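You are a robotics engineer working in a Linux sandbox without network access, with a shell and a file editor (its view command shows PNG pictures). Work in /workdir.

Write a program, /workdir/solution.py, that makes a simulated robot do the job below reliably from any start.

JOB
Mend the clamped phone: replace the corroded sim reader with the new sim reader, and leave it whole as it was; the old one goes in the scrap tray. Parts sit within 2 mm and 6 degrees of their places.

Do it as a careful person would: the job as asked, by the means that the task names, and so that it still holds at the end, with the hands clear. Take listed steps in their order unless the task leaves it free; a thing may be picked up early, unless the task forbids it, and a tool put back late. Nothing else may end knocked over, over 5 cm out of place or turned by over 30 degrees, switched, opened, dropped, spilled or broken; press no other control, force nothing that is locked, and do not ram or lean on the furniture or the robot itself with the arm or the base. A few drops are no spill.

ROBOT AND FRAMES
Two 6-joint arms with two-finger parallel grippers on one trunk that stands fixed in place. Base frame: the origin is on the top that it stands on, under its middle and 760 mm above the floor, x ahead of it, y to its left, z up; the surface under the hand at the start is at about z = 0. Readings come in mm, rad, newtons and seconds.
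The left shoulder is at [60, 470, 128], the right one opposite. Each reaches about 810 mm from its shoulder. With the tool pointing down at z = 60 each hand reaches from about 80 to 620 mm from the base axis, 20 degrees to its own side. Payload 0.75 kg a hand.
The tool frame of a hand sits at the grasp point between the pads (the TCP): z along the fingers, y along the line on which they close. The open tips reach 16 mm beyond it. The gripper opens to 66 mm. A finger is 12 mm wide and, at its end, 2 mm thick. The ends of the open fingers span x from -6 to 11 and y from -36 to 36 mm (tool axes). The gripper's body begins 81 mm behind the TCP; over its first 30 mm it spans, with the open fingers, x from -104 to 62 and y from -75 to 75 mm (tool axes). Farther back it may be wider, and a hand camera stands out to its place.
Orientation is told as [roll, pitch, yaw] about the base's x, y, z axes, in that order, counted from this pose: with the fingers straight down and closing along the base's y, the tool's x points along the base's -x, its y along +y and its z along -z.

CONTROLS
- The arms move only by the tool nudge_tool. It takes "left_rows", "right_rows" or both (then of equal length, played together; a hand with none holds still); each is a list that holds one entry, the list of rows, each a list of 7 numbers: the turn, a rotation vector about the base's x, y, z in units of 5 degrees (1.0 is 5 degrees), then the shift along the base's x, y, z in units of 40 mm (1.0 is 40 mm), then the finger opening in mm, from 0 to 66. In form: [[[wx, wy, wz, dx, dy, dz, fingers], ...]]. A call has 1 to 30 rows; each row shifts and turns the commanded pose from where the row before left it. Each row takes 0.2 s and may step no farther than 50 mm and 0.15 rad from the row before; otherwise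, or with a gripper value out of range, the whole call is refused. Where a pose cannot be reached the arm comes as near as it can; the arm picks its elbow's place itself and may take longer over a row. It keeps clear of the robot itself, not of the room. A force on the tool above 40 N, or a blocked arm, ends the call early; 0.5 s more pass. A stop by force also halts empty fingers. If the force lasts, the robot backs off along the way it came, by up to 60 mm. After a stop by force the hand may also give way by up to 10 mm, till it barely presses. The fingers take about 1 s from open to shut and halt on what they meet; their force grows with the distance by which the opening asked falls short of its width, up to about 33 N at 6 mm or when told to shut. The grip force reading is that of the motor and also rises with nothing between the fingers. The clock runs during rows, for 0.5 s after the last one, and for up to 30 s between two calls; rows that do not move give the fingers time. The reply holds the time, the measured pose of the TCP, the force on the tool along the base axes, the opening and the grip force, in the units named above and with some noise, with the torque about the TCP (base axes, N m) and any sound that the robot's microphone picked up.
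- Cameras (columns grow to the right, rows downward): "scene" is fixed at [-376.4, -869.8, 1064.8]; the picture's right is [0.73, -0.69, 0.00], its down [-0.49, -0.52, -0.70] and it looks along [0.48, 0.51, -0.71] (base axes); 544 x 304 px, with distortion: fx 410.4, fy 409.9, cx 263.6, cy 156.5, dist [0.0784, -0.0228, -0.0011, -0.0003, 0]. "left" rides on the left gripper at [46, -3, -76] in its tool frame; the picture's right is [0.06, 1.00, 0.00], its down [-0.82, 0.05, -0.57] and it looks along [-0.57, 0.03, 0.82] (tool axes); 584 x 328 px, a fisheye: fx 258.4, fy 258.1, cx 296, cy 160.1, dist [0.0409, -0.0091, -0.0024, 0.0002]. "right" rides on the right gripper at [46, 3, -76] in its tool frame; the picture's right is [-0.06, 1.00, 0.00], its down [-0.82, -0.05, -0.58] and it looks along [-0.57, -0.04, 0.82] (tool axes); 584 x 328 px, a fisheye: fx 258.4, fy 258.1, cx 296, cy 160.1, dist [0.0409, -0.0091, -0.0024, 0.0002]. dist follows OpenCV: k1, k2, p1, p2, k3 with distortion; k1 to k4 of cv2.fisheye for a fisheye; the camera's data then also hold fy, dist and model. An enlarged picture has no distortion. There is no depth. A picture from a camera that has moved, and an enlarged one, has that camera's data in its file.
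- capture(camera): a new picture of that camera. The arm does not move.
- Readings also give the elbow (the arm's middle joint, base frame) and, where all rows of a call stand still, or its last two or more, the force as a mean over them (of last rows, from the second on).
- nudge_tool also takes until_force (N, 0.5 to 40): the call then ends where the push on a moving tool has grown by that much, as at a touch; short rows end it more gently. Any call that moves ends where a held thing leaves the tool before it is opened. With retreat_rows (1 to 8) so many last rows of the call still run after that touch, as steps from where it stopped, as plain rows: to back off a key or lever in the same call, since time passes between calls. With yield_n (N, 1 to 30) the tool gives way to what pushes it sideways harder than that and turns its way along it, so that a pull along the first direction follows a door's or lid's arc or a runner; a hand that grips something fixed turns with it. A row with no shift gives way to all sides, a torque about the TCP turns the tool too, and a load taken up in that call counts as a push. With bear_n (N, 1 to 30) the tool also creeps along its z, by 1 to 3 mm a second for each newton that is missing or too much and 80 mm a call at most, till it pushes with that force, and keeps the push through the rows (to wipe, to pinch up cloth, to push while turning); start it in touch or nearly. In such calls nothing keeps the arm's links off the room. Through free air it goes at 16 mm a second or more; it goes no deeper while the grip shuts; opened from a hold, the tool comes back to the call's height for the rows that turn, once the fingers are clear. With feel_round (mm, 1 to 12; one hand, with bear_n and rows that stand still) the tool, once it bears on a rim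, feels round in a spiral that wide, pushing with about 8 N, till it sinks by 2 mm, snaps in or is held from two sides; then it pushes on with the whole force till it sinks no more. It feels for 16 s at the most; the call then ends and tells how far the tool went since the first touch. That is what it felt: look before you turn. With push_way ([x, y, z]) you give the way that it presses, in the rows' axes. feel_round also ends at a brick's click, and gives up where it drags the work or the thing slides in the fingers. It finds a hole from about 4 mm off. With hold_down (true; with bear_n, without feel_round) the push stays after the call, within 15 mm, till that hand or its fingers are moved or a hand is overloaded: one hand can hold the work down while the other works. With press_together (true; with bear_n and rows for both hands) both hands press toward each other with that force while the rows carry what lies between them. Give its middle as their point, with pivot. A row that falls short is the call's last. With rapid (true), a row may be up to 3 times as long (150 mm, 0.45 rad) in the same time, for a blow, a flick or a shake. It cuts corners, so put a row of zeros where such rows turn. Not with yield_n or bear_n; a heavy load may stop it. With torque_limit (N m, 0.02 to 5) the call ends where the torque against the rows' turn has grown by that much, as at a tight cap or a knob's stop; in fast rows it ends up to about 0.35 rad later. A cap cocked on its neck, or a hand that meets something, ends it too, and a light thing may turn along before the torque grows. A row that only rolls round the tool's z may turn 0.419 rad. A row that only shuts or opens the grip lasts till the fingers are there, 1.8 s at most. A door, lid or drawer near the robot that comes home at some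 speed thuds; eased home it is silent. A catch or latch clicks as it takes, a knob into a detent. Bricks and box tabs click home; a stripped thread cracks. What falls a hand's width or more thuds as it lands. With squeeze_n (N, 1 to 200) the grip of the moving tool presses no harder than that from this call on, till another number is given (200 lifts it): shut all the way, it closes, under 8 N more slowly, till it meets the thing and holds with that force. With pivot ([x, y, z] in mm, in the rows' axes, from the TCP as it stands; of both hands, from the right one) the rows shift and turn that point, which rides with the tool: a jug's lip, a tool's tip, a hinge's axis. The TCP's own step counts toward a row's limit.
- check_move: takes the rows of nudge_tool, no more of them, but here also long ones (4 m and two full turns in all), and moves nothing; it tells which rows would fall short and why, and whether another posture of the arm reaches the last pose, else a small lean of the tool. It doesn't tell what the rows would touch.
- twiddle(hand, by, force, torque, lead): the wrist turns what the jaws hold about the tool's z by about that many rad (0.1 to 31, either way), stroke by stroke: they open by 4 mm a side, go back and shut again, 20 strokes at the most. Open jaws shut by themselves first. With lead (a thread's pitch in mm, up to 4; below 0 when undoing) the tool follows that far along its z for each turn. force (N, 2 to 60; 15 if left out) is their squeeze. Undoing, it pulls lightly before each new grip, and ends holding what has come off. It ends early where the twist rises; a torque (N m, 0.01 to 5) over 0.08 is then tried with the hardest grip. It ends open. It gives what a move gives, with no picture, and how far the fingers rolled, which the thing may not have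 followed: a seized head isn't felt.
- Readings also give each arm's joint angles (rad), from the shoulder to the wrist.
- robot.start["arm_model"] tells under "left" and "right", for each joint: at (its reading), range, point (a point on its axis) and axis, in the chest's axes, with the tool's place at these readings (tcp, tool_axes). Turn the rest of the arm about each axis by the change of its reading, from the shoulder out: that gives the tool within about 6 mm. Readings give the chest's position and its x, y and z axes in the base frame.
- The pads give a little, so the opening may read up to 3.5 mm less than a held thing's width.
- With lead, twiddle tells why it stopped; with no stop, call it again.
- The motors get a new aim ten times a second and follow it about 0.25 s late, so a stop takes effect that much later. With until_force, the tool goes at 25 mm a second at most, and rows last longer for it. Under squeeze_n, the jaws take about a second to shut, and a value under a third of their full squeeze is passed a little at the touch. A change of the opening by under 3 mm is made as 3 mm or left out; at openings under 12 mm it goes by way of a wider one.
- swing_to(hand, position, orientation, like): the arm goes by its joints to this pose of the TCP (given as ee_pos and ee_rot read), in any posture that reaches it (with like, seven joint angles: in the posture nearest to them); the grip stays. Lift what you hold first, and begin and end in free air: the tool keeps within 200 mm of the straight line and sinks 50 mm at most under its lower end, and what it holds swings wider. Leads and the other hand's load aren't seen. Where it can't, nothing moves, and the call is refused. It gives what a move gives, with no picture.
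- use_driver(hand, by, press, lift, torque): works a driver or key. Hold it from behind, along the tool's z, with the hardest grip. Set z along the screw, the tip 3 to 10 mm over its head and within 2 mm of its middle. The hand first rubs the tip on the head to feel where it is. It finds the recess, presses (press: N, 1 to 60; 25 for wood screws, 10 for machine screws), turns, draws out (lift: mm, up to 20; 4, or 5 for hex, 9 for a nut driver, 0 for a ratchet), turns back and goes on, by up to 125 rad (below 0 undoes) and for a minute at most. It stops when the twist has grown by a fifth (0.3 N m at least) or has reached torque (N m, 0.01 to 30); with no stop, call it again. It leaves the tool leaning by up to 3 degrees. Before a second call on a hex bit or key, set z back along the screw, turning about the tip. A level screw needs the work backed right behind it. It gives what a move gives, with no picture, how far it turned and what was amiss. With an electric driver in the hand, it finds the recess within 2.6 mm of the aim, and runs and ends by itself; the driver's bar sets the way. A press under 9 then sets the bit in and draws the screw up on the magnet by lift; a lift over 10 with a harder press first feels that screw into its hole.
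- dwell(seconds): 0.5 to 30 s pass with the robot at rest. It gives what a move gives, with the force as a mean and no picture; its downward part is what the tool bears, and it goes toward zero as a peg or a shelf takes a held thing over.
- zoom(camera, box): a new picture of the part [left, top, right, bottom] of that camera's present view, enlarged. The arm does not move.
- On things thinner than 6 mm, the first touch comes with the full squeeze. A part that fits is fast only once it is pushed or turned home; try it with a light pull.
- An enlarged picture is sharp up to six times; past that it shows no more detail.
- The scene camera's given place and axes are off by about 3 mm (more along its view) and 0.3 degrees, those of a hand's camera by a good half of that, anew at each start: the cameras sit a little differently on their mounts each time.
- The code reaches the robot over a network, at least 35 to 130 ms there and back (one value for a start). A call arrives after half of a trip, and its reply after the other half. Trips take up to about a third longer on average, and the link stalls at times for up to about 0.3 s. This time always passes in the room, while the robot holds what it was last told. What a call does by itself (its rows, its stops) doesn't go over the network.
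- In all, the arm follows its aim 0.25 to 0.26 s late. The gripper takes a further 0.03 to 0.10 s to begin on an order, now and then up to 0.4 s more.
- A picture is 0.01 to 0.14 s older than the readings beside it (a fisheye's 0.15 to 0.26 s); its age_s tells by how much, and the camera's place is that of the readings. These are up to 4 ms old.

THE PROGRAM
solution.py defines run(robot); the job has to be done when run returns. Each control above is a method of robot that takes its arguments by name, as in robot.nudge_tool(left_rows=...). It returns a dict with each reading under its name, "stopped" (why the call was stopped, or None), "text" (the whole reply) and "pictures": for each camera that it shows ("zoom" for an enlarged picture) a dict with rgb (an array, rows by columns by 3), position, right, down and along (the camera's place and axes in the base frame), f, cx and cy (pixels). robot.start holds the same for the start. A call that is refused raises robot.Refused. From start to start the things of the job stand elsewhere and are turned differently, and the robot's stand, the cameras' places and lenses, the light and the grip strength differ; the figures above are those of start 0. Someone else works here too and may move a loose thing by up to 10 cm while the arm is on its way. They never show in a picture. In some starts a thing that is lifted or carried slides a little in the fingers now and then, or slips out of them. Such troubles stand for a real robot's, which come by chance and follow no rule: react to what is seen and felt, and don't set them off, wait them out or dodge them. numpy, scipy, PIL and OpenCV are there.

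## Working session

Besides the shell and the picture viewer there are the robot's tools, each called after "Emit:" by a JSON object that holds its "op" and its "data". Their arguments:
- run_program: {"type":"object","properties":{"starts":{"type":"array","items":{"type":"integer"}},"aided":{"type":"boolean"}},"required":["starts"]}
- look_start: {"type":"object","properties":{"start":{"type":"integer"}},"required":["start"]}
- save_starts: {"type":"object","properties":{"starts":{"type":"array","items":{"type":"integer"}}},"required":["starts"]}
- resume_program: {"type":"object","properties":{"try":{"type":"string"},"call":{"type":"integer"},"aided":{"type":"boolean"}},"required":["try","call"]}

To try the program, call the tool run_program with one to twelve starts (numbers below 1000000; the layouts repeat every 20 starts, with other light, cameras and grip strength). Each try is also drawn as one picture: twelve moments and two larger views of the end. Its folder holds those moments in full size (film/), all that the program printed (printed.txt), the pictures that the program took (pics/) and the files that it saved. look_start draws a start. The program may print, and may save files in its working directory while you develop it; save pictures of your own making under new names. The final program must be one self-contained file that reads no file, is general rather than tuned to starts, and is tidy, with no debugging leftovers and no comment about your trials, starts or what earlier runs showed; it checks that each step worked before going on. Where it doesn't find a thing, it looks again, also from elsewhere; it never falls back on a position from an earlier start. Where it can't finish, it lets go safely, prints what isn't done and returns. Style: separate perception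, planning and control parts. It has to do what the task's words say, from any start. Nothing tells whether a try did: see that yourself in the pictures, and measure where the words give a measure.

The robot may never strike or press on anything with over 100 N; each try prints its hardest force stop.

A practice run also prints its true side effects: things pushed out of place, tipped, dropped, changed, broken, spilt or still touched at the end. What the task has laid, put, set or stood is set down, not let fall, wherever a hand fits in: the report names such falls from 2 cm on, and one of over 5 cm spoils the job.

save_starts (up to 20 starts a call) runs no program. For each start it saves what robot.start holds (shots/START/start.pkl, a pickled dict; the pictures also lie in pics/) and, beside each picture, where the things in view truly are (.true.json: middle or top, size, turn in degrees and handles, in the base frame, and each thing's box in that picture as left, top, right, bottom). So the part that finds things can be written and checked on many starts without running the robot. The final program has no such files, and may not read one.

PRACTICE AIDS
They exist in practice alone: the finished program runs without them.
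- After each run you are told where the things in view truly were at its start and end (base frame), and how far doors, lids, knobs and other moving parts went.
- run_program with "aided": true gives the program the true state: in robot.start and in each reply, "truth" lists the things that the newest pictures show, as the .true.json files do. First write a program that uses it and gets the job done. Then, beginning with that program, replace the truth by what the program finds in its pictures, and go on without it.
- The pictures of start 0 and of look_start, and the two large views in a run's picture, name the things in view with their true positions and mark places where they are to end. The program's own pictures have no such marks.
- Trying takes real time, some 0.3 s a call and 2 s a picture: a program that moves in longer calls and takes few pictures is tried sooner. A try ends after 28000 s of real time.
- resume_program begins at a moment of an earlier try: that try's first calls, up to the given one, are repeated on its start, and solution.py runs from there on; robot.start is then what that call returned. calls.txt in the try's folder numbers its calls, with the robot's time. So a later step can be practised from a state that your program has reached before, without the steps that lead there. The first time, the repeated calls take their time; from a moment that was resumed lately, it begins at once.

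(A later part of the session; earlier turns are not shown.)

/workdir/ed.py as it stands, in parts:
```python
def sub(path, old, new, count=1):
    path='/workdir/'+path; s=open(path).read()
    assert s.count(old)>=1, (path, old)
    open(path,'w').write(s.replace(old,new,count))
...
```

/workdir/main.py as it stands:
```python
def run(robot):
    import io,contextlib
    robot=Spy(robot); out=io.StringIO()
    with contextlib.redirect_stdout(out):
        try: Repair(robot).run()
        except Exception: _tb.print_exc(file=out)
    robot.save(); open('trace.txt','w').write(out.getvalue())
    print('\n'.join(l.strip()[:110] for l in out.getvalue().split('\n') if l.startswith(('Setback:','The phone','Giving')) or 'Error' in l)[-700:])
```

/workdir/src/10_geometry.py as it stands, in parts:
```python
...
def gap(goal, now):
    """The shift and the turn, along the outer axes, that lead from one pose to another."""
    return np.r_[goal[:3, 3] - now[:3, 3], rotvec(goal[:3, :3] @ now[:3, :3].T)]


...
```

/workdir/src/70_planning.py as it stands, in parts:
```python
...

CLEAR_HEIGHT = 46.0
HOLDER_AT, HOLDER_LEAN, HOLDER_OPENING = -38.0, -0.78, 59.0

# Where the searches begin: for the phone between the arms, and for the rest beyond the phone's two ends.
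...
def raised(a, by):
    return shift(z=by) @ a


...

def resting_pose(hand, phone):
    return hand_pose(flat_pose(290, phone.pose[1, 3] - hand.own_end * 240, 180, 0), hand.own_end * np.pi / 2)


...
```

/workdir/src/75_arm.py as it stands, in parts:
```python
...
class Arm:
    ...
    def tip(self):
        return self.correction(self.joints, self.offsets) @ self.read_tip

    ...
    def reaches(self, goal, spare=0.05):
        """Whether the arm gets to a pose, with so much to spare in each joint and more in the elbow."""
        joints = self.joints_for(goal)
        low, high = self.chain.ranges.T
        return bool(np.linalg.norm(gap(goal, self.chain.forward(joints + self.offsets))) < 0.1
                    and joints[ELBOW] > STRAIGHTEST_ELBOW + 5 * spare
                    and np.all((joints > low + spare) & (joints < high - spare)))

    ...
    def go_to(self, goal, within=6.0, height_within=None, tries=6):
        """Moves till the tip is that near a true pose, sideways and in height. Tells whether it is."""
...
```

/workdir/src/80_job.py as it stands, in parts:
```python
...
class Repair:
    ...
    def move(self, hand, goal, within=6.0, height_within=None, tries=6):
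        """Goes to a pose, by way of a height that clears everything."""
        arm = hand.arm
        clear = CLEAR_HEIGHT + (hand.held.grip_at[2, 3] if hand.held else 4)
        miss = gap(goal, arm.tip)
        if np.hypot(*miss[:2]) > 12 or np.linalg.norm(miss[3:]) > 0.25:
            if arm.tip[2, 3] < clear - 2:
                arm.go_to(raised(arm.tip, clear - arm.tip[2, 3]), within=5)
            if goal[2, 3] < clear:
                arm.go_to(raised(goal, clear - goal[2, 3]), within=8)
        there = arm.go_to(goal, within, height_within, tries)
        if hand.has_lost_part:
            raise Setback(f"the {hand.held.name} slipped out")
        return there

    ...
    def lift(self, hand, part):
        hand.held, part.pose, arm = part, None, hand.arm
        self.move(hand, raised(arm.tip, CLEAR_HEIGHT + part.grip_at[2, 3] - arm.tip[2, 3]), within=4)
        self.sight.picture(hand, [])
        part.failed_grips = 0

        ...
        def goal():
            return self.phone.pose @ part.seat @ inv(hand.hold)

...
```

```bash
cd /workdir && cat ed.py && python3 - <<'EOF'
from ed import *
sub(P, '''CLEAR_HEIGHT = 46.0
''', '''CLEAR_HEIGHT = 46.0
SAG_ALLOWANCES = (28.0, 16.0, 4.0)
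''')
sub(P, '''def resting_pose(hand, phone):''', '''def travel_pose(hand, at):
    """The pose above a place at which a hand clears everything. A part is carried low, in case it falls;
    an empty hand also allows for the sag of a long move, as far as it reaches."""
    for extra in [hand.held.grip_at[2, 3]] if hand.held else SAG_ALLOWANCES:
        above = raised(at, CLEAR_HEIGHT + extra - at[2, 3])
        if hand.arm.reaches(above, spare=0.0):
            break
    return above


def resting_pose(hand, phone):''')
sub(J, '''        clear = CLEAR_HEIGHT + (hand.held.grip_at[2, 3] if hand.held else 4)
        miss = gap(goal, arm.tip)
        if np.hypot(*miss[:2]) > 12 or np.linalg.norm(miss[3:]) > 0.25:
            if arm.tip[2, 3] < clear - 2:
                arm.go_to(raised(arm.tip, clear - arm.tip[2, 3]), within=5)
            if goal[2, 3] < clear:
                arm.go_to(raised(goal, clear - goal[2, 3]), within=8)
''', '''        miss = gap(goal, arm.tip)
        if np.hypot(*miss[:2]) > 12 or np.linalg.norm(miss[3:]) > 0.25:
            departure, arrival = travel_pose(hand, arm.tip), travel_pose(hand, goal)
            if arm.tip[2, 3] < departure[2, 3] - 2:
                arm.go_to(departure, within=5)
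            if goal[2, 3] < arrival[2, 3]:
                arm.go_to(arrival, within=8)
''')
sub(J, '''        self.move(hand, raised(arm.tip, CLEAR_HEIGHT + part.grip_at[2, 3] - arm.tip[2, 3]), within=4)
''', '''        self.move(hand, travel_pose(hand, arm.tip), within=4)
''')
EOF
cat build.sh; ./build.sh main.py; python3 -c "import solution"; awk 'length>120' src/*.py; cat sm.sh; cat an14.py | head -60
```

```text
def sub(path, old, new, count=1):
    path='/workdir/'+path; s=open(path).read()
    assert s.count(old)>=1, (path, old)
    open(path,'w').write(s.replace(old,new,count))
def between(path, start, end, new):
    """replaces from the line holding start up to (not including) end"""
    path='/workdir/'+path; s=open(path).read(); i=s.index(start); j=s.index(end,i+len(start)) if end else len(s)
    open(path,'w').write(s[:i]+new+s[j:])
M='src/30_models.py'; F='src/40_finding.py'; A='src/75_arm.py'; Y='src/55_eyes.py'; T='src/60_things.py'; P='src/70_planning.py'; J='src/80_job.py'; K='src/20_tracking.py'
#!/bin/bash
# build.sh [main.py]: debug build
cd /workdir; cat src/[0-9]*.py dbg.py "$@" > solution.py
#!/bin/bash
# sm.sh run: the fits in short
for r in "$@"; do echo "== $r"; grep -h "seat error\|^ *sink\|FAILED\|#[0-9]* fit\|heard\|FELT\|^Setback\|#[0-9]* find " runs/$r/trace.txt | sed -n '/fit new/,$p' | sed 's/^ *//; s/  */ /g; s/ | [^]]*\] to .*/]/; s/!! .*heard: \([a-z, ]*\).*/<\1>/; s/seat error [a-zA-Z ]*/E/; s/ went / /; s/SIM reader//; s/stopped in row.*): //' | cut -c1-75 | tr '\n' ' ' | sed 's/#[0-9]* fit/\n&/g'; echo; done
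import pickle,glob,numpy as np
np.set_printoptions(precision=1,suppress=True,linewidth=160)
S=[dict(s,run=f[-6:-4]) for f in sorted(glob.glob('/tmp/steps_*.pkl')) for s in pickle.load(open(f,'rb'))]
for s in S:
    s['e']=(s['end']-s['goal'])[:3,3]; d=(s['goal']-s['start'])[:3,3]; s['dz']=d[2]; s['dxy']=np.hypot(*d[:2])
def show(name,L):
    if not L: return
    e=np.array([s['e'] for s in L]); print('%-34s n=%3d z err pct0,5,50,95,100'%(name,len(L)),np.percentile(e[:,2],[0,5,50,95,100]),'xy 50,100',np.percentile(np.hypot(e[:,0],e[:,1]),[50,100]))
low=[s for s in S if s['goal'][2,3]<70]
show('empty, from high',[s for s in low if not s['held'] and s['dz']<-60])
show('  of these leaning holder',[s for s in low if not s['held'] and s['dz']<-60 and s['goal'][2,2]>-.8])
show('empty, level travel',[s for s in low if not s['held'] and abs(s['dz'])<60 and s['dxy']>20])
show('held, level travel',[s for s in low if s['held'] and s['dxy']>20])
show('held, up',[s for s in low if s['held'] and s['dxy']<20 and s['dz']>3])
show('held, down',[s for s in low if s['held'] and s['dxy']<20 and s['dz']<-3])
show('empty, up',[s for s in low if not s['held'] and s['dxy']<20 and s['dz']>3])
show('empty, down',[s for s in low if not s['held'] and s['dxy']<20 and -60<s['dz']<-3])
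for s in sorted(low,key=lambda s:s['e'][2])[:14]:
    print(s['run'],s['n'],s['side'],s['held'],'goal z %.0f dz %.0f dxy %.0f'%(s['goal'][2,3],s['dz'],s['dxy']),s['e'],'turn',s['turn'][[1,2,4]]*1e3,'jerr',s['jerr'][[1,2,4]]*1e3)
```

Emit:
{"op": "run_program", "data": {"starts": [53,64,65,66,67,68,69,70,71,72,73,74]}}

```text
start 53: the program ran to its end; ended at 580 s after 278 calls; force stops 0; side effects: none; picture: runs/043_start53/film.png
truly, at the start (base frame, mm): clamped keypad phone middle [343.0, 10.0, 19.0], turned -90.0 degrees; new sim reader middle [345.0, 170.0, 18.0], turned -90.0 degrees; battery cover middle [343.0, 10.0, 32.0], turned -90.0 degrees; scrap tray top [330.0, -188.0, 17.0], turned -90.0 degrees; scrap tray middle [330.0, -188.0, 21.0], turned -90.0 degrees; spare part pad middle [345.0, 170.0, 10.0], turned -90.0 degrees; right mouse button middle [430.0, -263.0, 37.0], slid to -0.0 (shut 0.0, open 1.0); opening card middle [430.0, -34.0, 4.0], turned -20.0 degrees; scroll wheel middle [429.0, -276.0, 41.0], turned to 0.0 degrees (shut 0.0, open 360.0); computer mouse middle [405.0, -277.0, 32.0], turned 4.0 degrees; glue remover middle [504.0, -174.0, 28.0], turned 9.0 degrees; toothbrush middle [496.0, -91.0, 12.0], turned -4.0 degrees; precision screwdriver middle [490.0, -108.0, 12.0], turned -4.0 degrees; left mouse button middle [432.0, -289.0, 37.0], slid to -0.0 (shut 0.0, open 1.0); magnet pin middle [472.0, 97.0, 16.0], turned -86.0 degrees; slim screwdriver middle [535.0, -129.0, 4.0], turned 0.0 degrees
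truly, at the end (base frame, mm): clamped keypad phone middle [343.0, 10.0, 19.0], turned -90.0 degrees; battery cover middle [343.0, 10.0, 32.0], turned -90.0 degrees; corroded sim reader middle [332.0, -187.0, 19.0], turned -90.0 degrees; scrap tray top [331.0, -187.0, 17.0], turned -90.0 degrees; scrap tray middle [331.0, -187.0, 21.0], turned -90.0 degrees; computer mouse middle [405.0, -277.0, 32.0], turned 4.0 degrees; scroll wheel middle [429.0, -276.0, 41.0], turned to 0.0 degrees (shut 0.0, open 360.0); right mouse button middle [430.0, -263.0, 37.0], slid to -0.0 (shut 0.0, open 1.0); left mouse button middle [432.0, -289.0, 37.0], slid to -0.0 (shut 0.0, open 1.0); spare part pad middle [345.0, 170.0, 10.0], turned -90.0 degrees; hot air hose middle [403.0, 359.0, 27.0]; glue remover middle [504.0, -174.0, 28.0], turned 9.0 degrees; mouse pad middle [498.0, -304.0, 14.0], turned -89.0 degrees; precision screwdriver middle [490.0, -109.0, 12.0], turned -3.0 degrees; magnet pin middle [472.0, 97.0, 16.0], turned -85.0 degrees; toothbrush middle [496.0, -91.0, 12.0], turned -4.0 degrees
truly, parts that move: right mouse button slides from 0 (shut) to 1 (open) mm: -0 at the start, -0 to -0 on the way, -0 at the end; scroll wheel turns from 0 (shut) to 360 (open) degrees: 0 at the start, 0 to 0 on the way, 0 at the end; left mouse button slides from 0 (shut) to 1 (open) mm: -0 at the start, -0 to -0 on the way, -0 at the end; tweezer leg turns from 0 (shut) to 5 (open) degrees: -0 at the start, -0 to -0 on the way, -0 at the end; remover speed button slides from 0 (shut) to 1 (open) mm: -0 at the start, -0 to -0 on the way, -0 at the end; remover power button slides from 0 (shut) to 1 (open) mm: -0 at the start, -0 to -0 on the way, -0 at the end
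Setback: the battery is not where it was.
The phone is mended.

start 64: the program ran to its end; ended at 655 s after 302 calls; force stops 0; side effects: none; picture: runs/043_start64/film.png
truly, at the start (base frame, mm): clamped keypad phone middle [343.0, 10.0, 19.0], turned -90.0 degrees; new sim reader middle [345.0, 170.0, 18.0], turned -90.0 degrees; battery cover middle [343.0, 10.0, 32.0], turned -90.0 degrees; scrap tray top [330.0, -188.0, 17.0], turned -90.0 degrees; right mouse button middle [430.0, -263.0, 37.0], slid to -0.0 (shut 0.0, open 1.0); scrap tray middle [330.0, -188.0, 21.0], turned -90.0 degrees; scroll wheel middle [429.0, -276.0, 41.0], turned to 0.0 degrees (shut 0.0, open 360.0); computer mouse middle [405.0, -277.0, 32.0], turned 4.0 degrees; left mouse button middle [432.0, -289.0, 37.0], slid to -0.0 (shut 0.0, open 1.0); spare part pad middle [345.0, 170.0, 10.0], turned -90.0 degrees; glue remover middle [504.0, -174.0, 28.0], turned 9.0 degrees; precision screwdriver middle [490.0, -108.0, 12.0], turned -4.0 degrees; toothbrush middle [496.0, -91.0, 12.0], turned -4.0 degrees; magnet pin middle [472.0, 97.0, 16.0], turned -86.0 degrees; mouse pad middle [498.0, -304.0, 14.0], turned -89.0 degrees; slim screwdriver middle [535.0, -129.0, 4.0], turned 0.0 degrees
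truly, at the end (base frame, mm): clamped keypad phone middle [344.0, 10.0, 19.0], turned -90.0 degrees; new sim reader middle [344.0, 3.0, 28.0], turned -90.0 degrees; battery cover middle [344.0, 10.0, 32.0], turned -90.0 degrees; corroded sim reader middle [331.0, -188.0, 19.0], turned -90.0 degrees; scrap tray top [331.0, -187.0, 17.0], turned -90.0 degrees; scrap tray middle [331.0, -187.0, 21.0], turned -90.0 degrees; computer mouse middle [405.0, -277.0, 32.0], turned 4.0 degrees; scroll wheel middle [429.0, -276.0, 41.0], turned to 0.0 degrees (shut 0.0, open 360.0); right mouse button middle [430.0, -263.0, 37.0], slid to -0.0 (shut 0.0, open 1.0); spare part pad middle [345.0, 170.0, 10.0], turned -90.0 degrees; left mouse button middle [432.0, -289.0, 37.0], slid to -0.0 (shut 0.0, open 1.0); hot air hose middle [403.0, 359.0, 27.0]; glue remover middle [504.0, -174.0, 28.0], turned 9.0 degrees; mouse pad middle [498.0, -304.0, 14.0], turned -89.0 degrees; magnet pin middle [472.0, 97.0, 16.0], turned -85.0 degrees; precision screwdriver middle [490.0, -109.0, 12.0], turned -3.0 degrees
truly, parts that move: right mouse button slides from 0 (shut) to 1 (open) mm: -0 at the start, -0 to -0 on the way, -0 at the end; scroll wheel turns from 0 (shut) to 360 (open) degrees: 0 at the start, 0 to 0 on the way, 0 at the end; left mouse button slides from 0 (shut) to 1 (open) mm: -0 at the start, -0 to -0 on the way, -0 at the end; tweezer leg turns from 0 (shut) to 5 (open) degrees: -0 at the start, -0 to -0 on the way, -0 at the end; remover speed button slides from 0 (shut) to 1 (open) mm: -0 at the start, -0 to -0 on the way, -0 at the end; remover power button slides from 0 (shut) to 1 (open) mm: -0 at the start, -0 to -0 on the way, -0 at the end
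Setback: the battery is not where it was.
The phone is mended.

start 65: the program ran to its end; ended at 618 s after 290 calls; force stops 0; side effects: none; picture: runs/043_start65/film.png
truly, at the start (base frame, mm): clamped keypad phone middle [343.0, -90.0, 19.0], turned -90.0 degrees; new sim reader middle [345.0, 70.0, 18.0], turned -90.0 degrees; battery cover middle [343.0, -90.0, 32.0], turned -90.0 degrees; scrap tray top [330.0, -288.0, 17.0], turned -90.0 degrees; spare part pad middle [345.0, 70.0, 10.0], turned -90.0 degrees; scrap tray middle [330.0, -288.0, 21.0], turned -90.0 degrees; magnet pin middle [472.0, -3.0, 16.0], turned -86.0 degrees; right mouse button middle [430.0, -363.0, 37.0], slid to -0.0 (shut 0.0, open 1.0); scroll wheel middle [429.0, -376.0, 41.0], turned to 0.0 degrees (shut 0.0, open 360.0); silicone work mat middle [450.0, 0.0, 4.0], turned -90.0 degrees; computer mouse middle [405.0, -377.0, 32.0], turned 4.0 degrees; left mouse button middle [432.0, -389.0, 37.0], slid to -0.0 (shut 0.0, open 1.0); magnet pin middle [511.0, 25.0, 16.0], turned -86.0 degrees; glue remover middle [504.0, -274.0, 28.0], turned 9.0 degrees; phone mainboard middle [511.0, -2.0, 16.0], turned -86.0 degrees; magnet pin middle [509.0, -29.0, 16.0], turned -86.0 degrees
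truly, at the end (base frame, mm): clamped keypad phone middle [344.0, -90.0, 19.0], turned -90.0 degrees; new sim reader middle [344.0, -97.0, 28.0], turned -90.0 degrees; battery cover middle [344.0, -90.0, 32.0], turned -90.0 degrees; corroded sim reader middle [330.0, -288.0, 19.0], turned -90.0 degrees; scrap tray top [331.0, -287.0, 17.0], turned -90.0 degrees; scrap tray middle [331.0, -287.0, 21.0], turned -90.0 degrees; computer mouse middle [405.0, -377.0, 32.0], turned 4.0 degrees; spare part pad middle [345.0, 70.0, 10.0], turned -90.0 degrees; scroll wheel middle [429.0, -376.0, 41.0], turned to 0.0 degrees (shut 0.0, open 360.0); right mouse button middle [430.0, -363.0, 37.0], slid to -0.0 (shut 0.0, open 1.0); left mouse button middle [432.0, -389.0, 37.0], slid to -0.0 (shut 0.0, open 1.0); hot air hose middle [402.0, 259.0, 27.0]; glue remover middle [504.0, -274.0, 28.0], turned 9.0 degrees; mouse pad middle [498.0, -404.0, 14.0], turned -89.0 degrees; wide tooth comb middle [458.0, 287.0, 4.0], turned -33.0 degrees; magnet pin middle [472.0, -3.0, 16.0], turned -85.0 degrees
truly, parts that move: right mouse button slides from 0 (shut) to 1 (open) mm: -0 at the start, -0 to -0 on the way, -0 at the end; scroll wheel turns from 0 (shut) to 360 (open) degrees: 0 at the start, 0 to 0 on the way, 0 at the end; left mouse button slides from 0 (shut) to 1 (open) mm: -0 at the start, -0 to -0 on the way, -0 at the end; tweezer leg turns from 0 (shut) to 5 (open) degrees: -0 at the start, -0 to -0 on the way, -0 at the end; remover speed button slides from 0 (shut) to 1 (open) mm: -0 at the start, -0 to -0 on the way, -0 at the end; remover power button slides from 0 (shut) to 1 (open) mm: -0 at the start, -0 to -0 on the way, -0 at the end
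The phone is mended.

start 66: the program ran to its end; ended at 600 s after 288 calls; force stops 0; side effects: none; picture: runs/043_start66/film.png
truly, at the start (base frame, mm): clamped keypad phone middle [343.0, 10.0, 19.0], turned -90.0 degrees; new sim reader middle [345.0, 170.0, 18.0], turned -90.0 degrees; battery cover middle [343.0, 10.0, 32.0], turned -90.0 degrees; scrap tray top [319.0, -191.0, 17.0], turned -89.0 degrees; scrap tray middle [319.0, -191.0, 21.0], turned -89.0 degrees; spare part pad middle [345.0, 170.0, 10.0], turned -90.0 degrees; opening card middle [430.0, -34.0, 4.0], turned -20.0 degrees; right mouse button middle [430.0, -263.0, 37.0], slid to -0.0 (shut 0.0, open 1.0); magnet pin middle [472.0, 97.0, 16.0], turned -86.0 degrees; scroll wheel middle [429.0, -276.0, 41.0], turned to 0.0 degrees (shut 0.0, open 360.0); computer mouse middle [405.0, -277.0, 32.0], turned 4.0 degrees; silicone work mat middle [450.0, 100.0, 4.0], turned -90.0 degrees; toothbrush middle [496.0, -91.0, 12.0], turned -4.0 degrees; glue remover middle [504.0, -174.0, 28.0], turned 9.0 degrees; precision screwdriver middle [490.0, -108.0, 12.0], turned -4.0 degrees; left mouse button middle [432.0, -289.0, 37.0], slid to -0.0 (shut 0.0, open 1.0)
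truly, at the end (base frame, mm): clamped keypad phone middle [343.0, 10.0, 19.0], turned -90.0 degrees; new sim reader middle [344.0, 3.0, 27.0], turned -90.0 degrees; battery cover middle [343.0, 10.0, 32.0], turned -90.0 degrees; corroded sim reader middle [320.0, -192.0, 19.0], turned -90.0 degrees; scrap tray top [319.0, -191.0, 17.0], turned -89.0 degrees; scrap tray middle [319.0, -191.0, 21.0], turned -89.0 degrees; spare part pad middle [345.0, 170.0, 10.0], turned -90.0 degrees; computer mouse middle [405.0, -277.0, 32.0], turned 4.0 degrees; scroll wheel middle [429.0, -276.0, 41.0], turned to 0.0 degrees (shut 0.0, open 360.0); right mouse button middle [430.0, -263.0, 37.0], slid to -0.0 (shut 0.0, open 1.0); hot air hose middle [403.0, 359.0, 27.0]; left mouse button middle [432.0, -289.0, 37.0], slid to -0.0 (shut 0.0, open 1.0); glue remover middle [504.0, -174.0, 28.0], turned 9.0 degrees; magnet pin middle [472.0, 97.0, 16.0], turned -85.0 degrees; wide tooth comb middle [458.0, 387.0, 4.0], turned -33.0 degrees; mouse pad middle [498.0, -304.0, 14.0], turned -89.0 degrees
truly, parts that move: right mouse button slides from 0 (shut) to 1 (open) mm: -0 at the start, -0 to -0 on the way, -0 at the end; scroll wheel turns from 0 (shut) to 360 (open) degrees: 0 at the start, 0 to 0 on the way, 0 at the end; left mouse button slides from 0 (shut) to 1 (open) mm: -0 at the start, -0 to -0 on the way, -0 at the end; tweezer leg turns from 0 (shut) to 5 (open) degrees: -0 at the start, -0 to -0 on the way, -0 at the end; remover speed button slides from 0 (shut) to 1 (open) mm: -0 at the start, -0 to -0 on the way, -0 at the end; remover power button slides from 0 (shut) to 1 (open) mm: -0 at the start, -0 to -0 on the way, -0 at the end
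Setback: the right arm was stopped: stopped in row 5 (right hand): the held thing left the tool; the commanded
The phone is mended.

start 67: the program ran to its end; ended at 584 s after 274 calls; force stops 0; side effects: none; picture: runs/043_start67/film.png
truly, at the start (base frame, mm): clamped keypad phone middle [343.0, 10.0, 19.0], turned -90.0 degrees; new sim reader middle [345.0, 170.0, 18.0], turned -90.0 degrees; battery cover middle [343.0, 10.0, 32.0], turned -90.0 degrees; scrap tray top [335.0, -189.0, 17.0], turned -98.0 degrees; spare part pad middle [345.0, 170.0, 10.0], turned -90.0 degrees; scrap tray middle [335.0, -189.0, 21.0], turned -98.0 degrees; magnet pin middle [472.0, 97.0, 16.0], turned -86.0 degrees; silicone work mat middle [450.0, 100.0, 4.0], turned -90.0 degrees; tweezer leg middle [463.0, 24.0, 7.0], turned to -0.0 degrees (shut 0.0, open 5.0); opening card middle [430.0, -34.0, 4.0], turned -20.0 degrees; magnet pin middle [511.0, 125.0, 16.0], turned -86.0 degrees; right mouse button middle [430.0, -263.0, 37.0], slid to -0.0 (shut 0.0, open 1.0); tweezers middle [459.0, 17.0, 7.0], turned -159.0 degrees; phone mainboard middle [511.0, 98.0, 16.0], turned -86.0 degrees; magnet pin middle [509.0, 71.0, 16.0], turned -86.0 degrees; computer mouse middle [405.0, -277.0, 32.0], turned 4.0 degrees
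truly, at the end (base frame, mm): clamped keypad phone middle [343.0, 10.0, 19.0], turned -90.0 degrees; battery cover middle [343.0, 10.0, 32.0], turned -90.0 degrees; corroded sim reader middle [334.0, -188.0, 19.0], turned -89.0 degrees; scrap tray top [335.0, -188.0, 17.0], turned -98.0 degrees; scrap tray middle [335.0, -188.0, 21.0], turned -98.0 degrees; computer mouse middle [405.0, -277.0, 32.0], turned 4.0 degrees; scroll wheel middle [429.0, -276.0, 41.0], turned to 0.0 degrees (shut 0.0, open 360.0); right mouse button middle [430.0, -263.0, 37.0], slid to -0.0 (shut 0.0, open 1.0); spare part pad middle [345.0, 170.0, 10.0], turned -90.0 degrees; left mouse button middle [432.0, -289.0, 37.0], slid to -0.0 (shut 0.0, open 1.0); hot air hose middle [403.0, 359.0, 27.0]; glue remover middle [504.0, -174.0, 28.0], turned 9.0 degrees; mouse pad middle [498.0, -304.0, 14.0], turned -89.0 degrees; magnet pin middle [472.0, 97.0, 16.0], turned -85.0 degrees; precision screwdriver middle [490.0, -108.0, 12.0], turned -3.0 degrees; wide tooth comb middle [458.0, 387.0, 4.0], turned -33.0 degrees
truly, parts that move: tweezer leg turns from 0 (shut) to 5 (open) degrees: -0 at the start, -0 to -0 on the way, -0 at the end; right mouse button slides from 0 (shut) to 1 (open) mm: -0 at the start, -0 to -0 on the way, -0 at the end; scroll wheel turns from 0 (shut) to 360 (open) degrees: 0 at the start, 0 to 0 on the way, 0 at the end; remover speed button slides from 0 (shut) to 1 (open) mm: -0 at the start, -0 to -0 on the way, -0 at the end; remover power button slides from 0 (shut) to 1 (open) mm: -0 at the start, -0 to -0 on the way, -0 at the end; left mouse button slides from 0 (shut) to 1 (open) mm: -0 at the start, -0 to -0 on the way, -0 at the end
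The phone is mended.

start 68: the program ran to its end; ended at 548 s after 265 calls; force stops 0; side effects: none; picture: runs/043_start68/film.png
truly, at the start (base frame, mm): clamped keypad phone middle [343.0, 10.0, 19.0], turned -90.0 degrees; new sim reader middle [345.0, 170.0, 18.0], turned -90.0 degrees; battery cover middle [343.0, 10.0, 32.0], turned -90.0 degrees; scrap tray top [319.0, -191.0, 17.0], turned -89.0 degrees; spare part pad middle [345.0, 170.0, 10.0], turned -90.0 degrees; scrap tray middle [319.0, -191.0, 21.0], turned -89.0 degrees; magnet pin middle [472.0, 97.0, 16.0], turned -86.0 degrees; silicone work mat middle [450.0, 100.0, 4.0], turned -90.0 degrees; magnet pin middle [511.0, 125.0, 16.0], turned -86.0 degrees; tweezer leg middle [463.0, 24.0, 7.0], turned to -0.0 degrees (shut 0.0, open 5.0); opening card middle [430.0, -34.0, 4.0], turned -20.0 degrees; phone mainboard middle [511.0, 98.0, 16.0], turned -86.0 degrees; tweezers middle [459.0, 17.0, 7.0], turned -159.0 degrees; magnet pin middle [509.0, 71.0, 16.0], turned -86.0 degrees; computer mouse middle [405.0, -277.0, 32.0], turned 4.0 degrees; right mouse button middle [430.0, -263.0, 37.0], slid to -0.0 (shut 0.0, open 1.0)
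truly, at the end (base frame, mm): clamped keypad phone middle [343.0, 9.0, 19.0], turned -90.0 degrees; battery cover middle [343.0, 9.0, 32.0], turned -90.0 degrees; corroded sim reader middle [320.0, -193.0, 19.0], turned -90.0 degrees; scrap tray top [320.0, -191.0, 17.0], turned -89.0 degrees; scrap tray middle [320.0, -191.0, 21.0], turned -89.0 degrees; computer mouse middle [405.0, -277.0, 32.0], turned 4.0 degrees; scroll wheel middle [429.0, -276.0, 41.0], turned to 0.0 degrees (shut 0.0, open 360.0); right mouse button middle [430.0, -263.0, 37.0], slid to -0.0 (shut 0.0, open 1.0); left mouse button middle [432.0, -289.0, 37.0], slid to -0.0 (shut 0.0, open 1.0); spare part pad middle [345.0, 170.0, 10.0], turned -90.0 degrees; hot air hose middle [403.0, 359.0, 27.0]; glue remover middle [504.0, -174.0, 28.0], turned 9.0 degrees; mouse pad middle [498.0, -304.0, 14.0], turned -89.0 degrees; precision screwdriver middle [490.0, -109.0, 12.0], turned -3.0 degrees; opening card middle [430.0, -34.0, 4.0], turned -20.0 degrees; magnet pin middle [472.0, 97.0, 16.0], turned -85.0 degrees
truly, parts that move: tweezer leg turns from 0 (shut) to 5 (open) degrees: -0 at the start, -0 to -0 on the way, -0 at the end; right mouse button slides from 0 (shut) to 1 (open) mm: -0 at the start, -0 to -0 on the way, -0 at the end; scroll wheel turns from 0 (shut) to 360 (open) degrees: 0 at the start, 0 to 0 on the way, 0 at the end; left mouse button slides from 0 (shut) to 1 (open) mm: -0 at the start, -0 to -0 on the way, -0 at the end
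The phone is mended.

start 69: the program ran to its end; ended at 671 s after 307 calls; force stops 0; side effects: none; picture: runs/043_start69/film.png
truly, at the start (base frame, mm): clamped keypad phone middle [343.0, -40.0, 19.0], turned -90.0 degrees; new sim reader middle [345.0, 120.0, 18.0], turned -90.0 degrees; battery cover middle [343.0, -40.0, 32.0], turned -90.0 degrees; scrap tray top [334.0, -236.0, 17.0], turned -85.0 degrees; spare part pad middle [345.0, 120.0, 10.0], turned -90.0 degrees; scrap tray middle [334.0, -236.0, 21.0], turned -85.0 degrees; magnet pin middle [472.0, 47.0, 16.0], turned -86.0 degrees; silicone work mat middle [450.0, 50.0, 4.0], turned -90.0 degrees; opening card middle [430.0, -84.0, 4.0], turned -20.0 degrees; magnet pin middle [511.0, 75.0, 16.0], turned -86.0 degrees; tweezer leg middle [463.0, -26.0, 7.0], turned to -0.0 degrees (shut 0.0, open 5.0); phone mainboard middle [511.0, 48.0, 16.0], turned -86.0 degrees; magnet pin middle [509.0, 21.0, 16.0], turned -86.0 degrees; tweezers middle [459.0, -33.0, 7.0], turned -159.0 degrees; right mouse button middle [430.0, -313.0, 37.0], slid to -0.0 (shut 0.0, open 1.0); toothbrush middle [496.0, -141.0, 12.0], turned -4.0 degrees
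truly, at the end (base frame, mm): clamped keypad phone middle [344.0, -40.0, 19.0], turned -90.0 degrees; new sim reader middle [344.0, -47.0, 28.0], turned -90.0 degrees; battery cover middle [344.0, -40.0, 32.0], turned -90.0 degrees; corroded sim reader middle [333.0, -237.0, 19.0], turned -90.0 degrees; scrap tray top [335.0, -235.0, 17.0], turned -85.0 degrees; scrap tray middle [335.0, -235.0, 21.0], turned -85.0 degrees; computer mouse middle [405.0, -327.0, 32.0], turned 4.0 degrees; scroll wheel middle [429.0, -326.0, 41.0], turned to 0.0 degrees (shut 0.0, open 360.0); right mouse button middle [430.0, -313.0, 37.0], slid to -0.0 (shut 0.0, open 1.0); left mouse button middle [432.0, -339.0, 37.0], slid to -0.0 (shut 0.0, open 1.0); spare part pad middle [346.0, 120.0, 10.0], turned -90.0 degrees; hot air hose middle [402.0, 309.0, 27.0]; glue remover middle [504.0, -224.0, 28.0], turned 9.0 degrees; mouse pad middle [498.0, -354.0, 14.0], turned -89.0 degrees; wide tooth comb middle [458.0, 337.0, 4.0], turned -33.0 degrees; precision screwdriver middle [491.0, -158.0, 12.0], turned -3.0 degrees
truly, parts that move: tweezer leg turns from 0 (shut) to 5 (open) degrees: -0 at the start, -0 to -0 on the way, -0 at the end; right mouse button slides from 0 (shut) to 1 (open) mm: -0 at the start, -0 to -0 on the way, -0 at the end; scroll wheel turns from 0 (shut) to 360 (open) degrees: 0 at the start, 0 to 0 on the way, 0 at the end; left mouse button slides from 0 (shut) to 1 (open) mm: -0 at the start, -0 to -0 on the way, -0 at the end; remover speed button slides from 0 (shut) to 1 (open) mm: -0 at the start, -0 to -0 on the way, -0 at the end; remover power button slides from 0 (shut) to 1 (open) mm: -0 at the start, -0 to -0 on the way, -0 at the end
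The phone is mended.

start 70: the program ran to its end; ended at 846 s after 352 calls; force stops 0; side effects: none; picture: runs/043_start70/film.png
truly, at the start (base frame, mm): clamped keypad phone middle [293.0, 10.0, 19.0], turned -90.0 degrees; new sim reader middle [295.0, 170.0, 18.0], turned -90.0 degrees; battery cover middle [293.0, 10.0, 32.0], turned -90.0 degrees; scrap tray top [280.0, -188.0, 17.0], turned -90.0 degrees; spare part pad middle [295.0, 170.0, 10.0], turned -90.0 degrees; magnet pin middle [422.0, 97.0, 16.0], turned -86.0 degrees; silicone work mat middle [400.0, 100.0, 4.0], turned -90.0 degrees; magnet pin middle [461.0, 125.0, 16.0], turned -86.0 degrees; phone mainboard middle [461.0, 98.0, 16.0], turned -86.0 degrees; magnet pin middle [459.0, 71.0, 16.0], turned -86.0 degrees; tweezer leg middle [413.0, 24.0, 7.0], turned to -0.0 degrees (shut 0.0, open 5.0); tweezers middle [409.0, 17.0, 7.0], turned -159.0 degrees; scrap tray middle [280.0, -188.0, 21.0], turned -90.0 degrees; magnet pin middle [499.0, 109.0, 16.0], turned -86.0 degrees; board holder plate middle [487.0, 93.0, 9.0], turned -105.0 degrees; magnet pin middle [488.0, 73.0, 16.0], turned -86.0 degrees
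truly, at the end (base frame, mm): clamped keypad phone middle [292.0, 9.0, 19.0], turned -90.0 degrees; battery cover middle [292.0, 9.0, 32.0], turned -90.0 degrees; corroded sim reader middle [281.0, -187.0, 19.0], turned -90.0 degrees; scrap tray top [281.0, -187.0, 17.0], turned -90.0 degrees; scrap tray middle [281.0, -187.0, 21.0], turned -90.0 degrees; scroll wheel middle [379.0, -276.0, 41.0], turned to 0.0 degrees (shut 0.0, open 360.0); right mouse button middle [380.0, -263.0, 37.0], slid to -0.0 (shut 0.0, open 1.0); computer mouse middle [355.0, -277.0, 32.0], turned 4.0 degrees; spare part pad middle [294.0, 170.0, 10.0], turned -90.0 degrees; left mouse button middle [382.0, -289.0, 37.0], slid to -0.0 (shut 0.0, open 1.0); hot air hose middle [352.0, 359.0, 27.0]; glue remover middle [454.0, -174.0, 28.0], turned 9.0 degrees; mouse pad middle [448.0, -304.0, 14.0], turned -89.0 degrees; magnet pin middle [421.0, 97.0, 16.0], turned -86.0 degrees; wide tooth comb middle [408.0, 387.0, 4.0], turned -33.0 degrees; silicone work mat middle [399.0, 100.0, 4.0], turned -90.0 degrees
truly, parts that move: tweezer leg turns from 0 (shut) to 5 (open) degrees: -0 at the start, -0 to -0 on the way, -0 at the end; scroll wheel turns from 0 (shut) to 360 (open) degrees: 0 at the start, 0 to 0 on the way, 0 at the end; right mouse button slides from 0 (shut) to 1 (open) mm: -0 at the start, -0 to -0 on the way, -0 at the end; left mouse button slides from 0 (shut) to 1 (open) mm: -0 at the start, -0 to -0 on the way, -0 at the end
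Setback: the right arm was stopped: stopped in row 7 (right hand): the held thing left the tool; the commanded
The phone is mended.

start 71: the program ran to its end; ended at 680 s after 359 calls; force stops 0; side effects: none; picture: runs/043_start71/film.png
truly, at the start (base frame, mm): clamped keypad phone middle [293.0, 10.0, 19.0], turned -90.0 degrees; new sim reader middle [295.0, 170.0, 18.0], turned -90.0 degrees; battery cover middle [293.0, 10.0, 32.0], turned -90.0 degrees; scrap tray top [271.0, -189.0, 17.0], turned -92.0 degrees; spare part pad middle [295.0, 170.0, 10.0], turned -90.0 degrees; magnet pin middle [422.0, 97.0, 16.0], turned -86.0 degrees; scrap tray middle [271.0, -189.0, 21.0], turned -92.0 degrees; silicone work mat middle [400.0, 100.0, 4.0], turned -90.0 degrees; opening card middle [380.0, -34.0, 4.0], turned -20.0 degrees; glue remover middle [454.0, -174.0, 28.0], turned 9.0 degrees; toothbrush middle [446.0, -91.0, 12.0], turned -4.0 degrees; precision screwdriver middle [440.0, -108.0, 12.0], turned -3.0 degrees; magnet pin middle [461.0, 125.0, 16.0], turned -86.0 degrees; right mouse button middle [380.0, -263.0, 37.0], slid to -0.0 (shut 0.0, open 1.0); phone mainboard middle [461.0, 98.0, 16.0], turned -86.0 degrees; magnet pin middle [459.0, 71.0, 16.0], turned -86.0 degrees
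truly, at the end (base frame, mm): clamped keypad phone middle [293.0, 10.0, 19.0], turned -90.0 degrees; battery cover middle [293.0, 11.0, 36.0], turned -90.0 degrees; corroded sim reader middle [271.0, -188.0, 19.0], turned -90.0 degrees; scrap tray top [272.0, -188.0, 17.0], turned -92.0 degrees; scrap tray middle [272.0, -188.0, 21.0], turned -92.0 degrees; scroll wheel middle [379.0, -276.0, 41.0], turned to 0.0 degrees (shut 0.0, open 360.0); computer mouse middle [355.0, -277.0, 32.0], turned 4.0 degrees; right mouse button middle [380.0, -263.0, 37.0], slid to -0.0 (shut 0.0, open 1.0); left mouse button middle [382.0, -289.0, 37.0], slid to -0.0 (shut 0.0, open 1.0); spare part pad middle [295.0, 170.0, 10.0], turned -90.0 degrees; hot air hose middle [352.0, 360.0, 27.0]; tiny screw middle [350.0, -109.0, 4.0], turned -80.0 degrees; glue remover middle [454.0, -174.0, 28.0], turned 9.0 degrees; tiny screw middle [391.0, -104.0, 4.0], turned -30.0 degrees; mouse pad middle [448.0, -304.0, 14.0], turned -89.0 degrees; magnet pin middle [422.0, 97.0, 16.0], turned -85.0 degrees
truly, parts that move: right mouse button slides from 0 (shut) to 1 (open) mm: -0 at the start, -0 to -0 on the way, -0 at the end; scroll wheel turns from 0 (shut) to 360 (open) degrees: 0 at the start, 0 to 0 on the way, 0 at the end; left mouse button slides from 0 (shut) to 1 (open) mm: -0 at the start, -0 to -0 on the way, -0 at the end; tweezer leg turns from 0 (shut) to 5 (open) degrees: -0 at the start, -0 to -0 on the way, -0 at the end; remover speed button slides from 0 (shut) to 1 (open) mm: -0 at the start, -0 to -0 on the way, -0 at the end; remover power button slides from 0 (shut) to 1 (open) mm: -0 at the start, -0 to -0 on the way, -0 at the end
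Setback: the right arm was stopped: stopped in row 6 (right hand): the held thing left the tool; the commanded
Setback: the phone is not where it was.
Giving up, as the phone was not found. Not done: close the cover, take the hands clear.

start 72: the program ran to its end; ended at 768 s after 355 calls; force stops 0; side effects: none; picture: runs/043_start72/film.png
truly, at the start (base frame, mm): clamped keypad phone middle [343.0, -40.0, 19.0], turned -90.0 degrees; new sim reader middle [345.0, 120.0, 18.0], turned -90.0 degrees; battery cover middle [343.0, -40.0, 32.0], turned -90.0 degrees; scrap tray top [335.0, -233.0, 17.0], turned -93.0 degrees; scrap tray middle [335.0, -233.0, 21.0], turned -93.0 degrees; spare part pad middle [345.0, 120.0, 10.0], turned -90.0 degrees; right mouse button middle [430.0, -313.0, 37.0], slid to -0.0 (shut 0.0, open 1.0); scroll wheel middle [429.0, -326.0, 41.0], turned to 0.0 degrees (shut 0.0, open 360.0); computer mouse middle [405.0, -327.0, 32.0], turned 4.0 degrees; left mouse button middle [432.0, -339.0, 37.0], slid to -0.0 (shut 0.0, open 1.0); glue remover middle [504.0, -224.0, 28.0], turned 9.0 degrees; magnet pin middle [472.0, 47.0, 16.0], turned -86.0 degrees; silicone work mat middle [450.0, 50.0, 4.0], turned -90.0 degrees; precision screwdriver middle [490.0, -158.0, 12.0], turned -4.0 degrees; toothbrush middle [496.0, -141.0, 12.0], turned -4.0 degrees; opening card middle [430.0, -84.0, 4.0], turned -20.0 degrees
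truly, at the end (base frame, mm): clamped keypad phone middle [344.0, -40.0, 19.0], turned -90.0 degrees; new sim reader middle [344.0, -47.0, 28.0], turned -90.0 degrees; battery cover middle [344.0, -40.0, 32.0], turned -90.0 degrees; corroded sim reader middle [336.0, -233.0, 19.0], turned -90.0 degrees; scrap tray top [335.0, -232.0, 17.0], turned -93.0 degrees; scrap tray middle [335.0, -232.0, 21.0], turned -93.0 degrees; computer mouse middle [405.0, -327.0, 32.0], turned 4.0 degrees; spare part pad middle [345.0, 120.0, 10.0], turned -90.0 degrees; scroll wheel middle [429.0, -326.0, 41.0], turned to 0.0 degrees (shut 0.0, open 360.0); right mouse button middle [430.0, -313.0, 37.0], slid to -0.0 (shut 0.0, open 1.0); left mouse button middle [432.0, -339.0, 37.0], slid to -0.0 (shut 0.0, open 1.0); hot air hose middle [402.0, 309.0, 27.0]; glue remover middle [504.0, -224.0, 28.0], turned 9.0 degrees; mouse pad middle [498.0, -354.0, 14.0], turned -89.0 degrees; wide tooth comb middle [458.0, 337.0, 4.0], turned -33.0 degrees; magnet pin middle [472.0, 47.0, 16.0], turned -85.0 degrees
truly, parts that move: right mouse button slides from 0 (shut) to 1 (open) mm: -0 at the start, -0 to -0 on the way, -0 at the end; scroll wheel turns from 0 (shut) to 360 (open) degrees: 0 at the start, 0 to 0 on the way, 0 at the end; left mouse button slides from 0 (shut) to 1 (open) mm: -0 at the start, -0 to -0 on the way, -0 at the end; tweezer leg turns from 0 (shut) to 5 (open) degrees: -0 at the start, -0 to -0 on the way, -0 at the end; remover speed button slides from 0 (shut) to 1 (open) mm: -0 at the start, -0 to -0 on the way, -0 at the end; remover power button slides from 0 (shut) to 1 (open) mm: -0 at the start, -0 to -0 on the way, -0 at the end
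Setback: the right arm was stopped: stopped in row 5 (right hand): the held thing left the tool; the commanded
The phone is mended.

start 73: the program ran to its end; ended at 796 s after 369 calls; force stops 0; side effects: none; picture: runs/043_start73/film.png
truly, at the start (base frame, mm): clamped keypad phone middle [343.0, 10.0, 19.0], turned -90.0 degrees; new sim reader middle [345.0, 170.0, 18.0], turned -90.0 degrees; battery cover middle [343.0, 10.0, 32.0], turned -90.0 degrees; scrap tray top [330.0, -188.0, 17.0], turned -90.0 degrees; scrap tray middle [330.0, -188.0, 21.0], turned -90.0 degrees; spare part pad middle [345.0, 170.0, 10.0], turned -90.0 degrees; magnet pin middle [472.0, 97.0, 16.0], turned -86.0 degrees; opening card middle [430.0, -34.0, 4.0], turned -20.0 degrees; right mouse button middle [430.0, -263.0, 37.0], slid to -0.0 (shut 0.0, open 1.0); hot air hose middle [403.0, 359.0, 27.0]; magnet pin middle [511.0, 125.0, 16.0], turned -86.0 degrees; scroll wheel middle [429.0, -276.0, 41.0], turned to 0.0 degrees (shut 0.0, open 360.0); silicone work mat middle [450.0, 100.0, 4.0], turned -90.0 degrees; computer mouse middle [405.0, -277.0, 32.0], turned 4.0 degrees; glue remover middle [504.0, -174.0, 28.0], turned 9.0 degrees; toothbrush middle [496.0, -91.0, 12.0], turned -4.0 degrees
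truly, at the end (base frame, mm): clamped keypad phone middle [343.0, 10.0, 19.0], turned -90.0 degrees; battery cover middle [343.0, 10.0, 32.0], turned -90.0 degrees; corroded sim reader middle [329.0, -189.0, 19.0], turned -90.0 degrees; scrap tray top [331.0, -187.0, 17.0], turned -90.0 degrees; scrap tray middle [331.0, -187.0, 21.0], turned -90.0 degrees; spare part pad middle [345.0, 170.0, 10.0], turned -90.0 degrees; computer mouse middle [405.0, -277.0, 32.0], turned 4.0 degrees; scroll wheel middle [429.0, -276.0, 41.0], turned to 0.0 degrees (shut 0.0, open 360.0); right mouse button middle [430.0, -263.0, 37.0], slid to -0.0 (shut 0.0, open 1.0); hot air hose middle [403.0, 359.0, 27.0]; left mouse button middle [432.0, -289.0, 37.0], slid to -0.0 (shut 0.0, open 1.0); glue remover middle [504.0, -174.0, 28.0], turned 9.0 degrees; magnet pin middle [472.0, 97.0, 16.0], turned -85.0 degrees; wide tooth comb middle [458.0, 387.0, 4.0], turned -33.0 degrees; silicone work mat middle [450.0, 100.0, 4.0], turned -90.0 degrees; mouse pad middle [498.0, -304.0, 14.0], turned -89.0 degrees
truly, parts that move: right mouse button slides from 0 (shut) to 1 (open) mm: -0 at the start, -0 to -0 on the way, -0 at the end; scroll wheel turns from 0 (shut) to 360 (open) degrees: 0 at the start, 0 to 0 on the way, 0 at the end; left mouse button slides from 0 (shut) to 1 (open) mm: -0 at the start, -0 to -0 on the way, -0 at the end; tweezer leg turns from 0 (shut) to 5 (open) degrees: -0 at the start, -0 to -0 on the way, -0 at the end; remover speed button slides from 0 (shut) to 1 (open) mm: -0 at the start, -0 to -0 on the way, -0 at the end; remover power button slides from 0 (shut) to 1 (open) mm: -0 at the start, -0 to -0 on the way, -0 at the end
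Setback: the right arm was stopped: stopped in row 10 (right hand): the held thing left the tool; the commande
Setback: the cover is not where it was.
The phone is mended.

start 74: the program ran to its end; ended at 601 s after 290 calls; force stops 0; side effects: none; picture: runs/043_start74/film.png
truly, at the start (base frame, mm): clamped keypad phone middle [343.0, -40.0, 19.0], turned -90.0 degrees; new sim reader middle [345.0, 120.0, 18.0], turned -90.0 degrees; battery cover middle [343.0, -40.0, 32.0], turned -90.0 degrees; scrap tray top [333.0, -234.0, 17.0], turned -87.0 degrees; scrap tray middle [333.0, -234.0, 21.0], turned -87.0 degrees; opening card middle [430.0, -84.0, 4.0], turned -20.0 degrees; right mouse button middle [430.0, -313.0, 37.0], slid to -0.0 (shut 0.0, open 1.0); computer mouse middle [405.0, -327.0, 32.0], turned 4.0 degrees; toothbrush middle [496.0, -141.0, 12.0], turned -4.0 degrees; precision screwdriver middle [490.0, -158.0, 12.0], turned -4.0 degrees; glue remover middle [504.0, -224.0, 28.0], turned 9.0 degrees; spare part pad middle [345.0, 120.0, 10.0], turned -90.0 degrees; tweezer leg middle [463.0, -26.0, 7.0], turned to -0.0 degrees (shut 0.0, open 5.0); tweezers middle [459.0, -33.0, 7.0], turned -159.0 degrees; slim screwdriver middle [535.0, -179.0, 4.0], turned 0.0 degrees; opened phone middle [535.0, -89.0, 11.0], turned -89.0 degrees
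truly, at the end (base frame, mm): clamped keypad phone middle [343.0, -40.0, 19.0], turned -90.0 degrees; new sim reader middle [344.0, -46.0, 27.0], turned -90.0 degrees; battery cover middle [343.0, -40.0, 32.0], turned -90.0 degrees; corroded sim reader middle [332.0, -236.0, 19.0], turned -90.0 degrees; scrap tray top [334.0, -234.0, 17.0], turned -87.0 degrees; scrap tray middle [334.0, -234.0, 21.0], turned -87.0 degrees; computer mouse middle [405.0, -327.0, 32.0], turned 4.0 degrees; scroll wheel middle [429.0, -326.0, 41.0], turned to 0.0 degrees (shut 0.0, open 360.0); right mouse button middle [430.0, -313.0, 37.0], slid to -0.0 (shut 0.0, open 1.0); left mouse button middle [432.0, -339.0, 37.0], slid to -0.0 (shut 0.0, open 1.0); spare part pad middle [345.0, 120.0, 10.0], turned -90.0 degrees; hot air hose middle [402.0, 309.0, 27.0]; glue remover middle [504.0, -224.0, 28.0], turned 9.0 degrees; mouse pad middle [498.0, -354.0, 14.0], turned -89.0 degrees; wide tooth comb middle [458.0, 337.0, 4.0], turned -33.0 degrees; precision screwdriver middle [490.0, -158.0, 12.0], turned -3.0 degrees
truly, parts that move: right mouse button slides from 0 (shut) to 1 (open) mm: -0 at the start, -0 to -0 on the way, -0 at the end; tweezer leg turns from 0 (shut) to 5 (open) degrees: -0 at the start, -0 to -0 on the way, -0 at the end; scroll wheel turns from 0 (shut) to 360 (open) degrees: 0 at the start, 0 to 0 on the way, 0 at the end; left mouse button slides from 0 (shut) to 1 (open) mm: -0 at the start, -0 to -0 on the way, -0 at the end
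The phone is mended.
```

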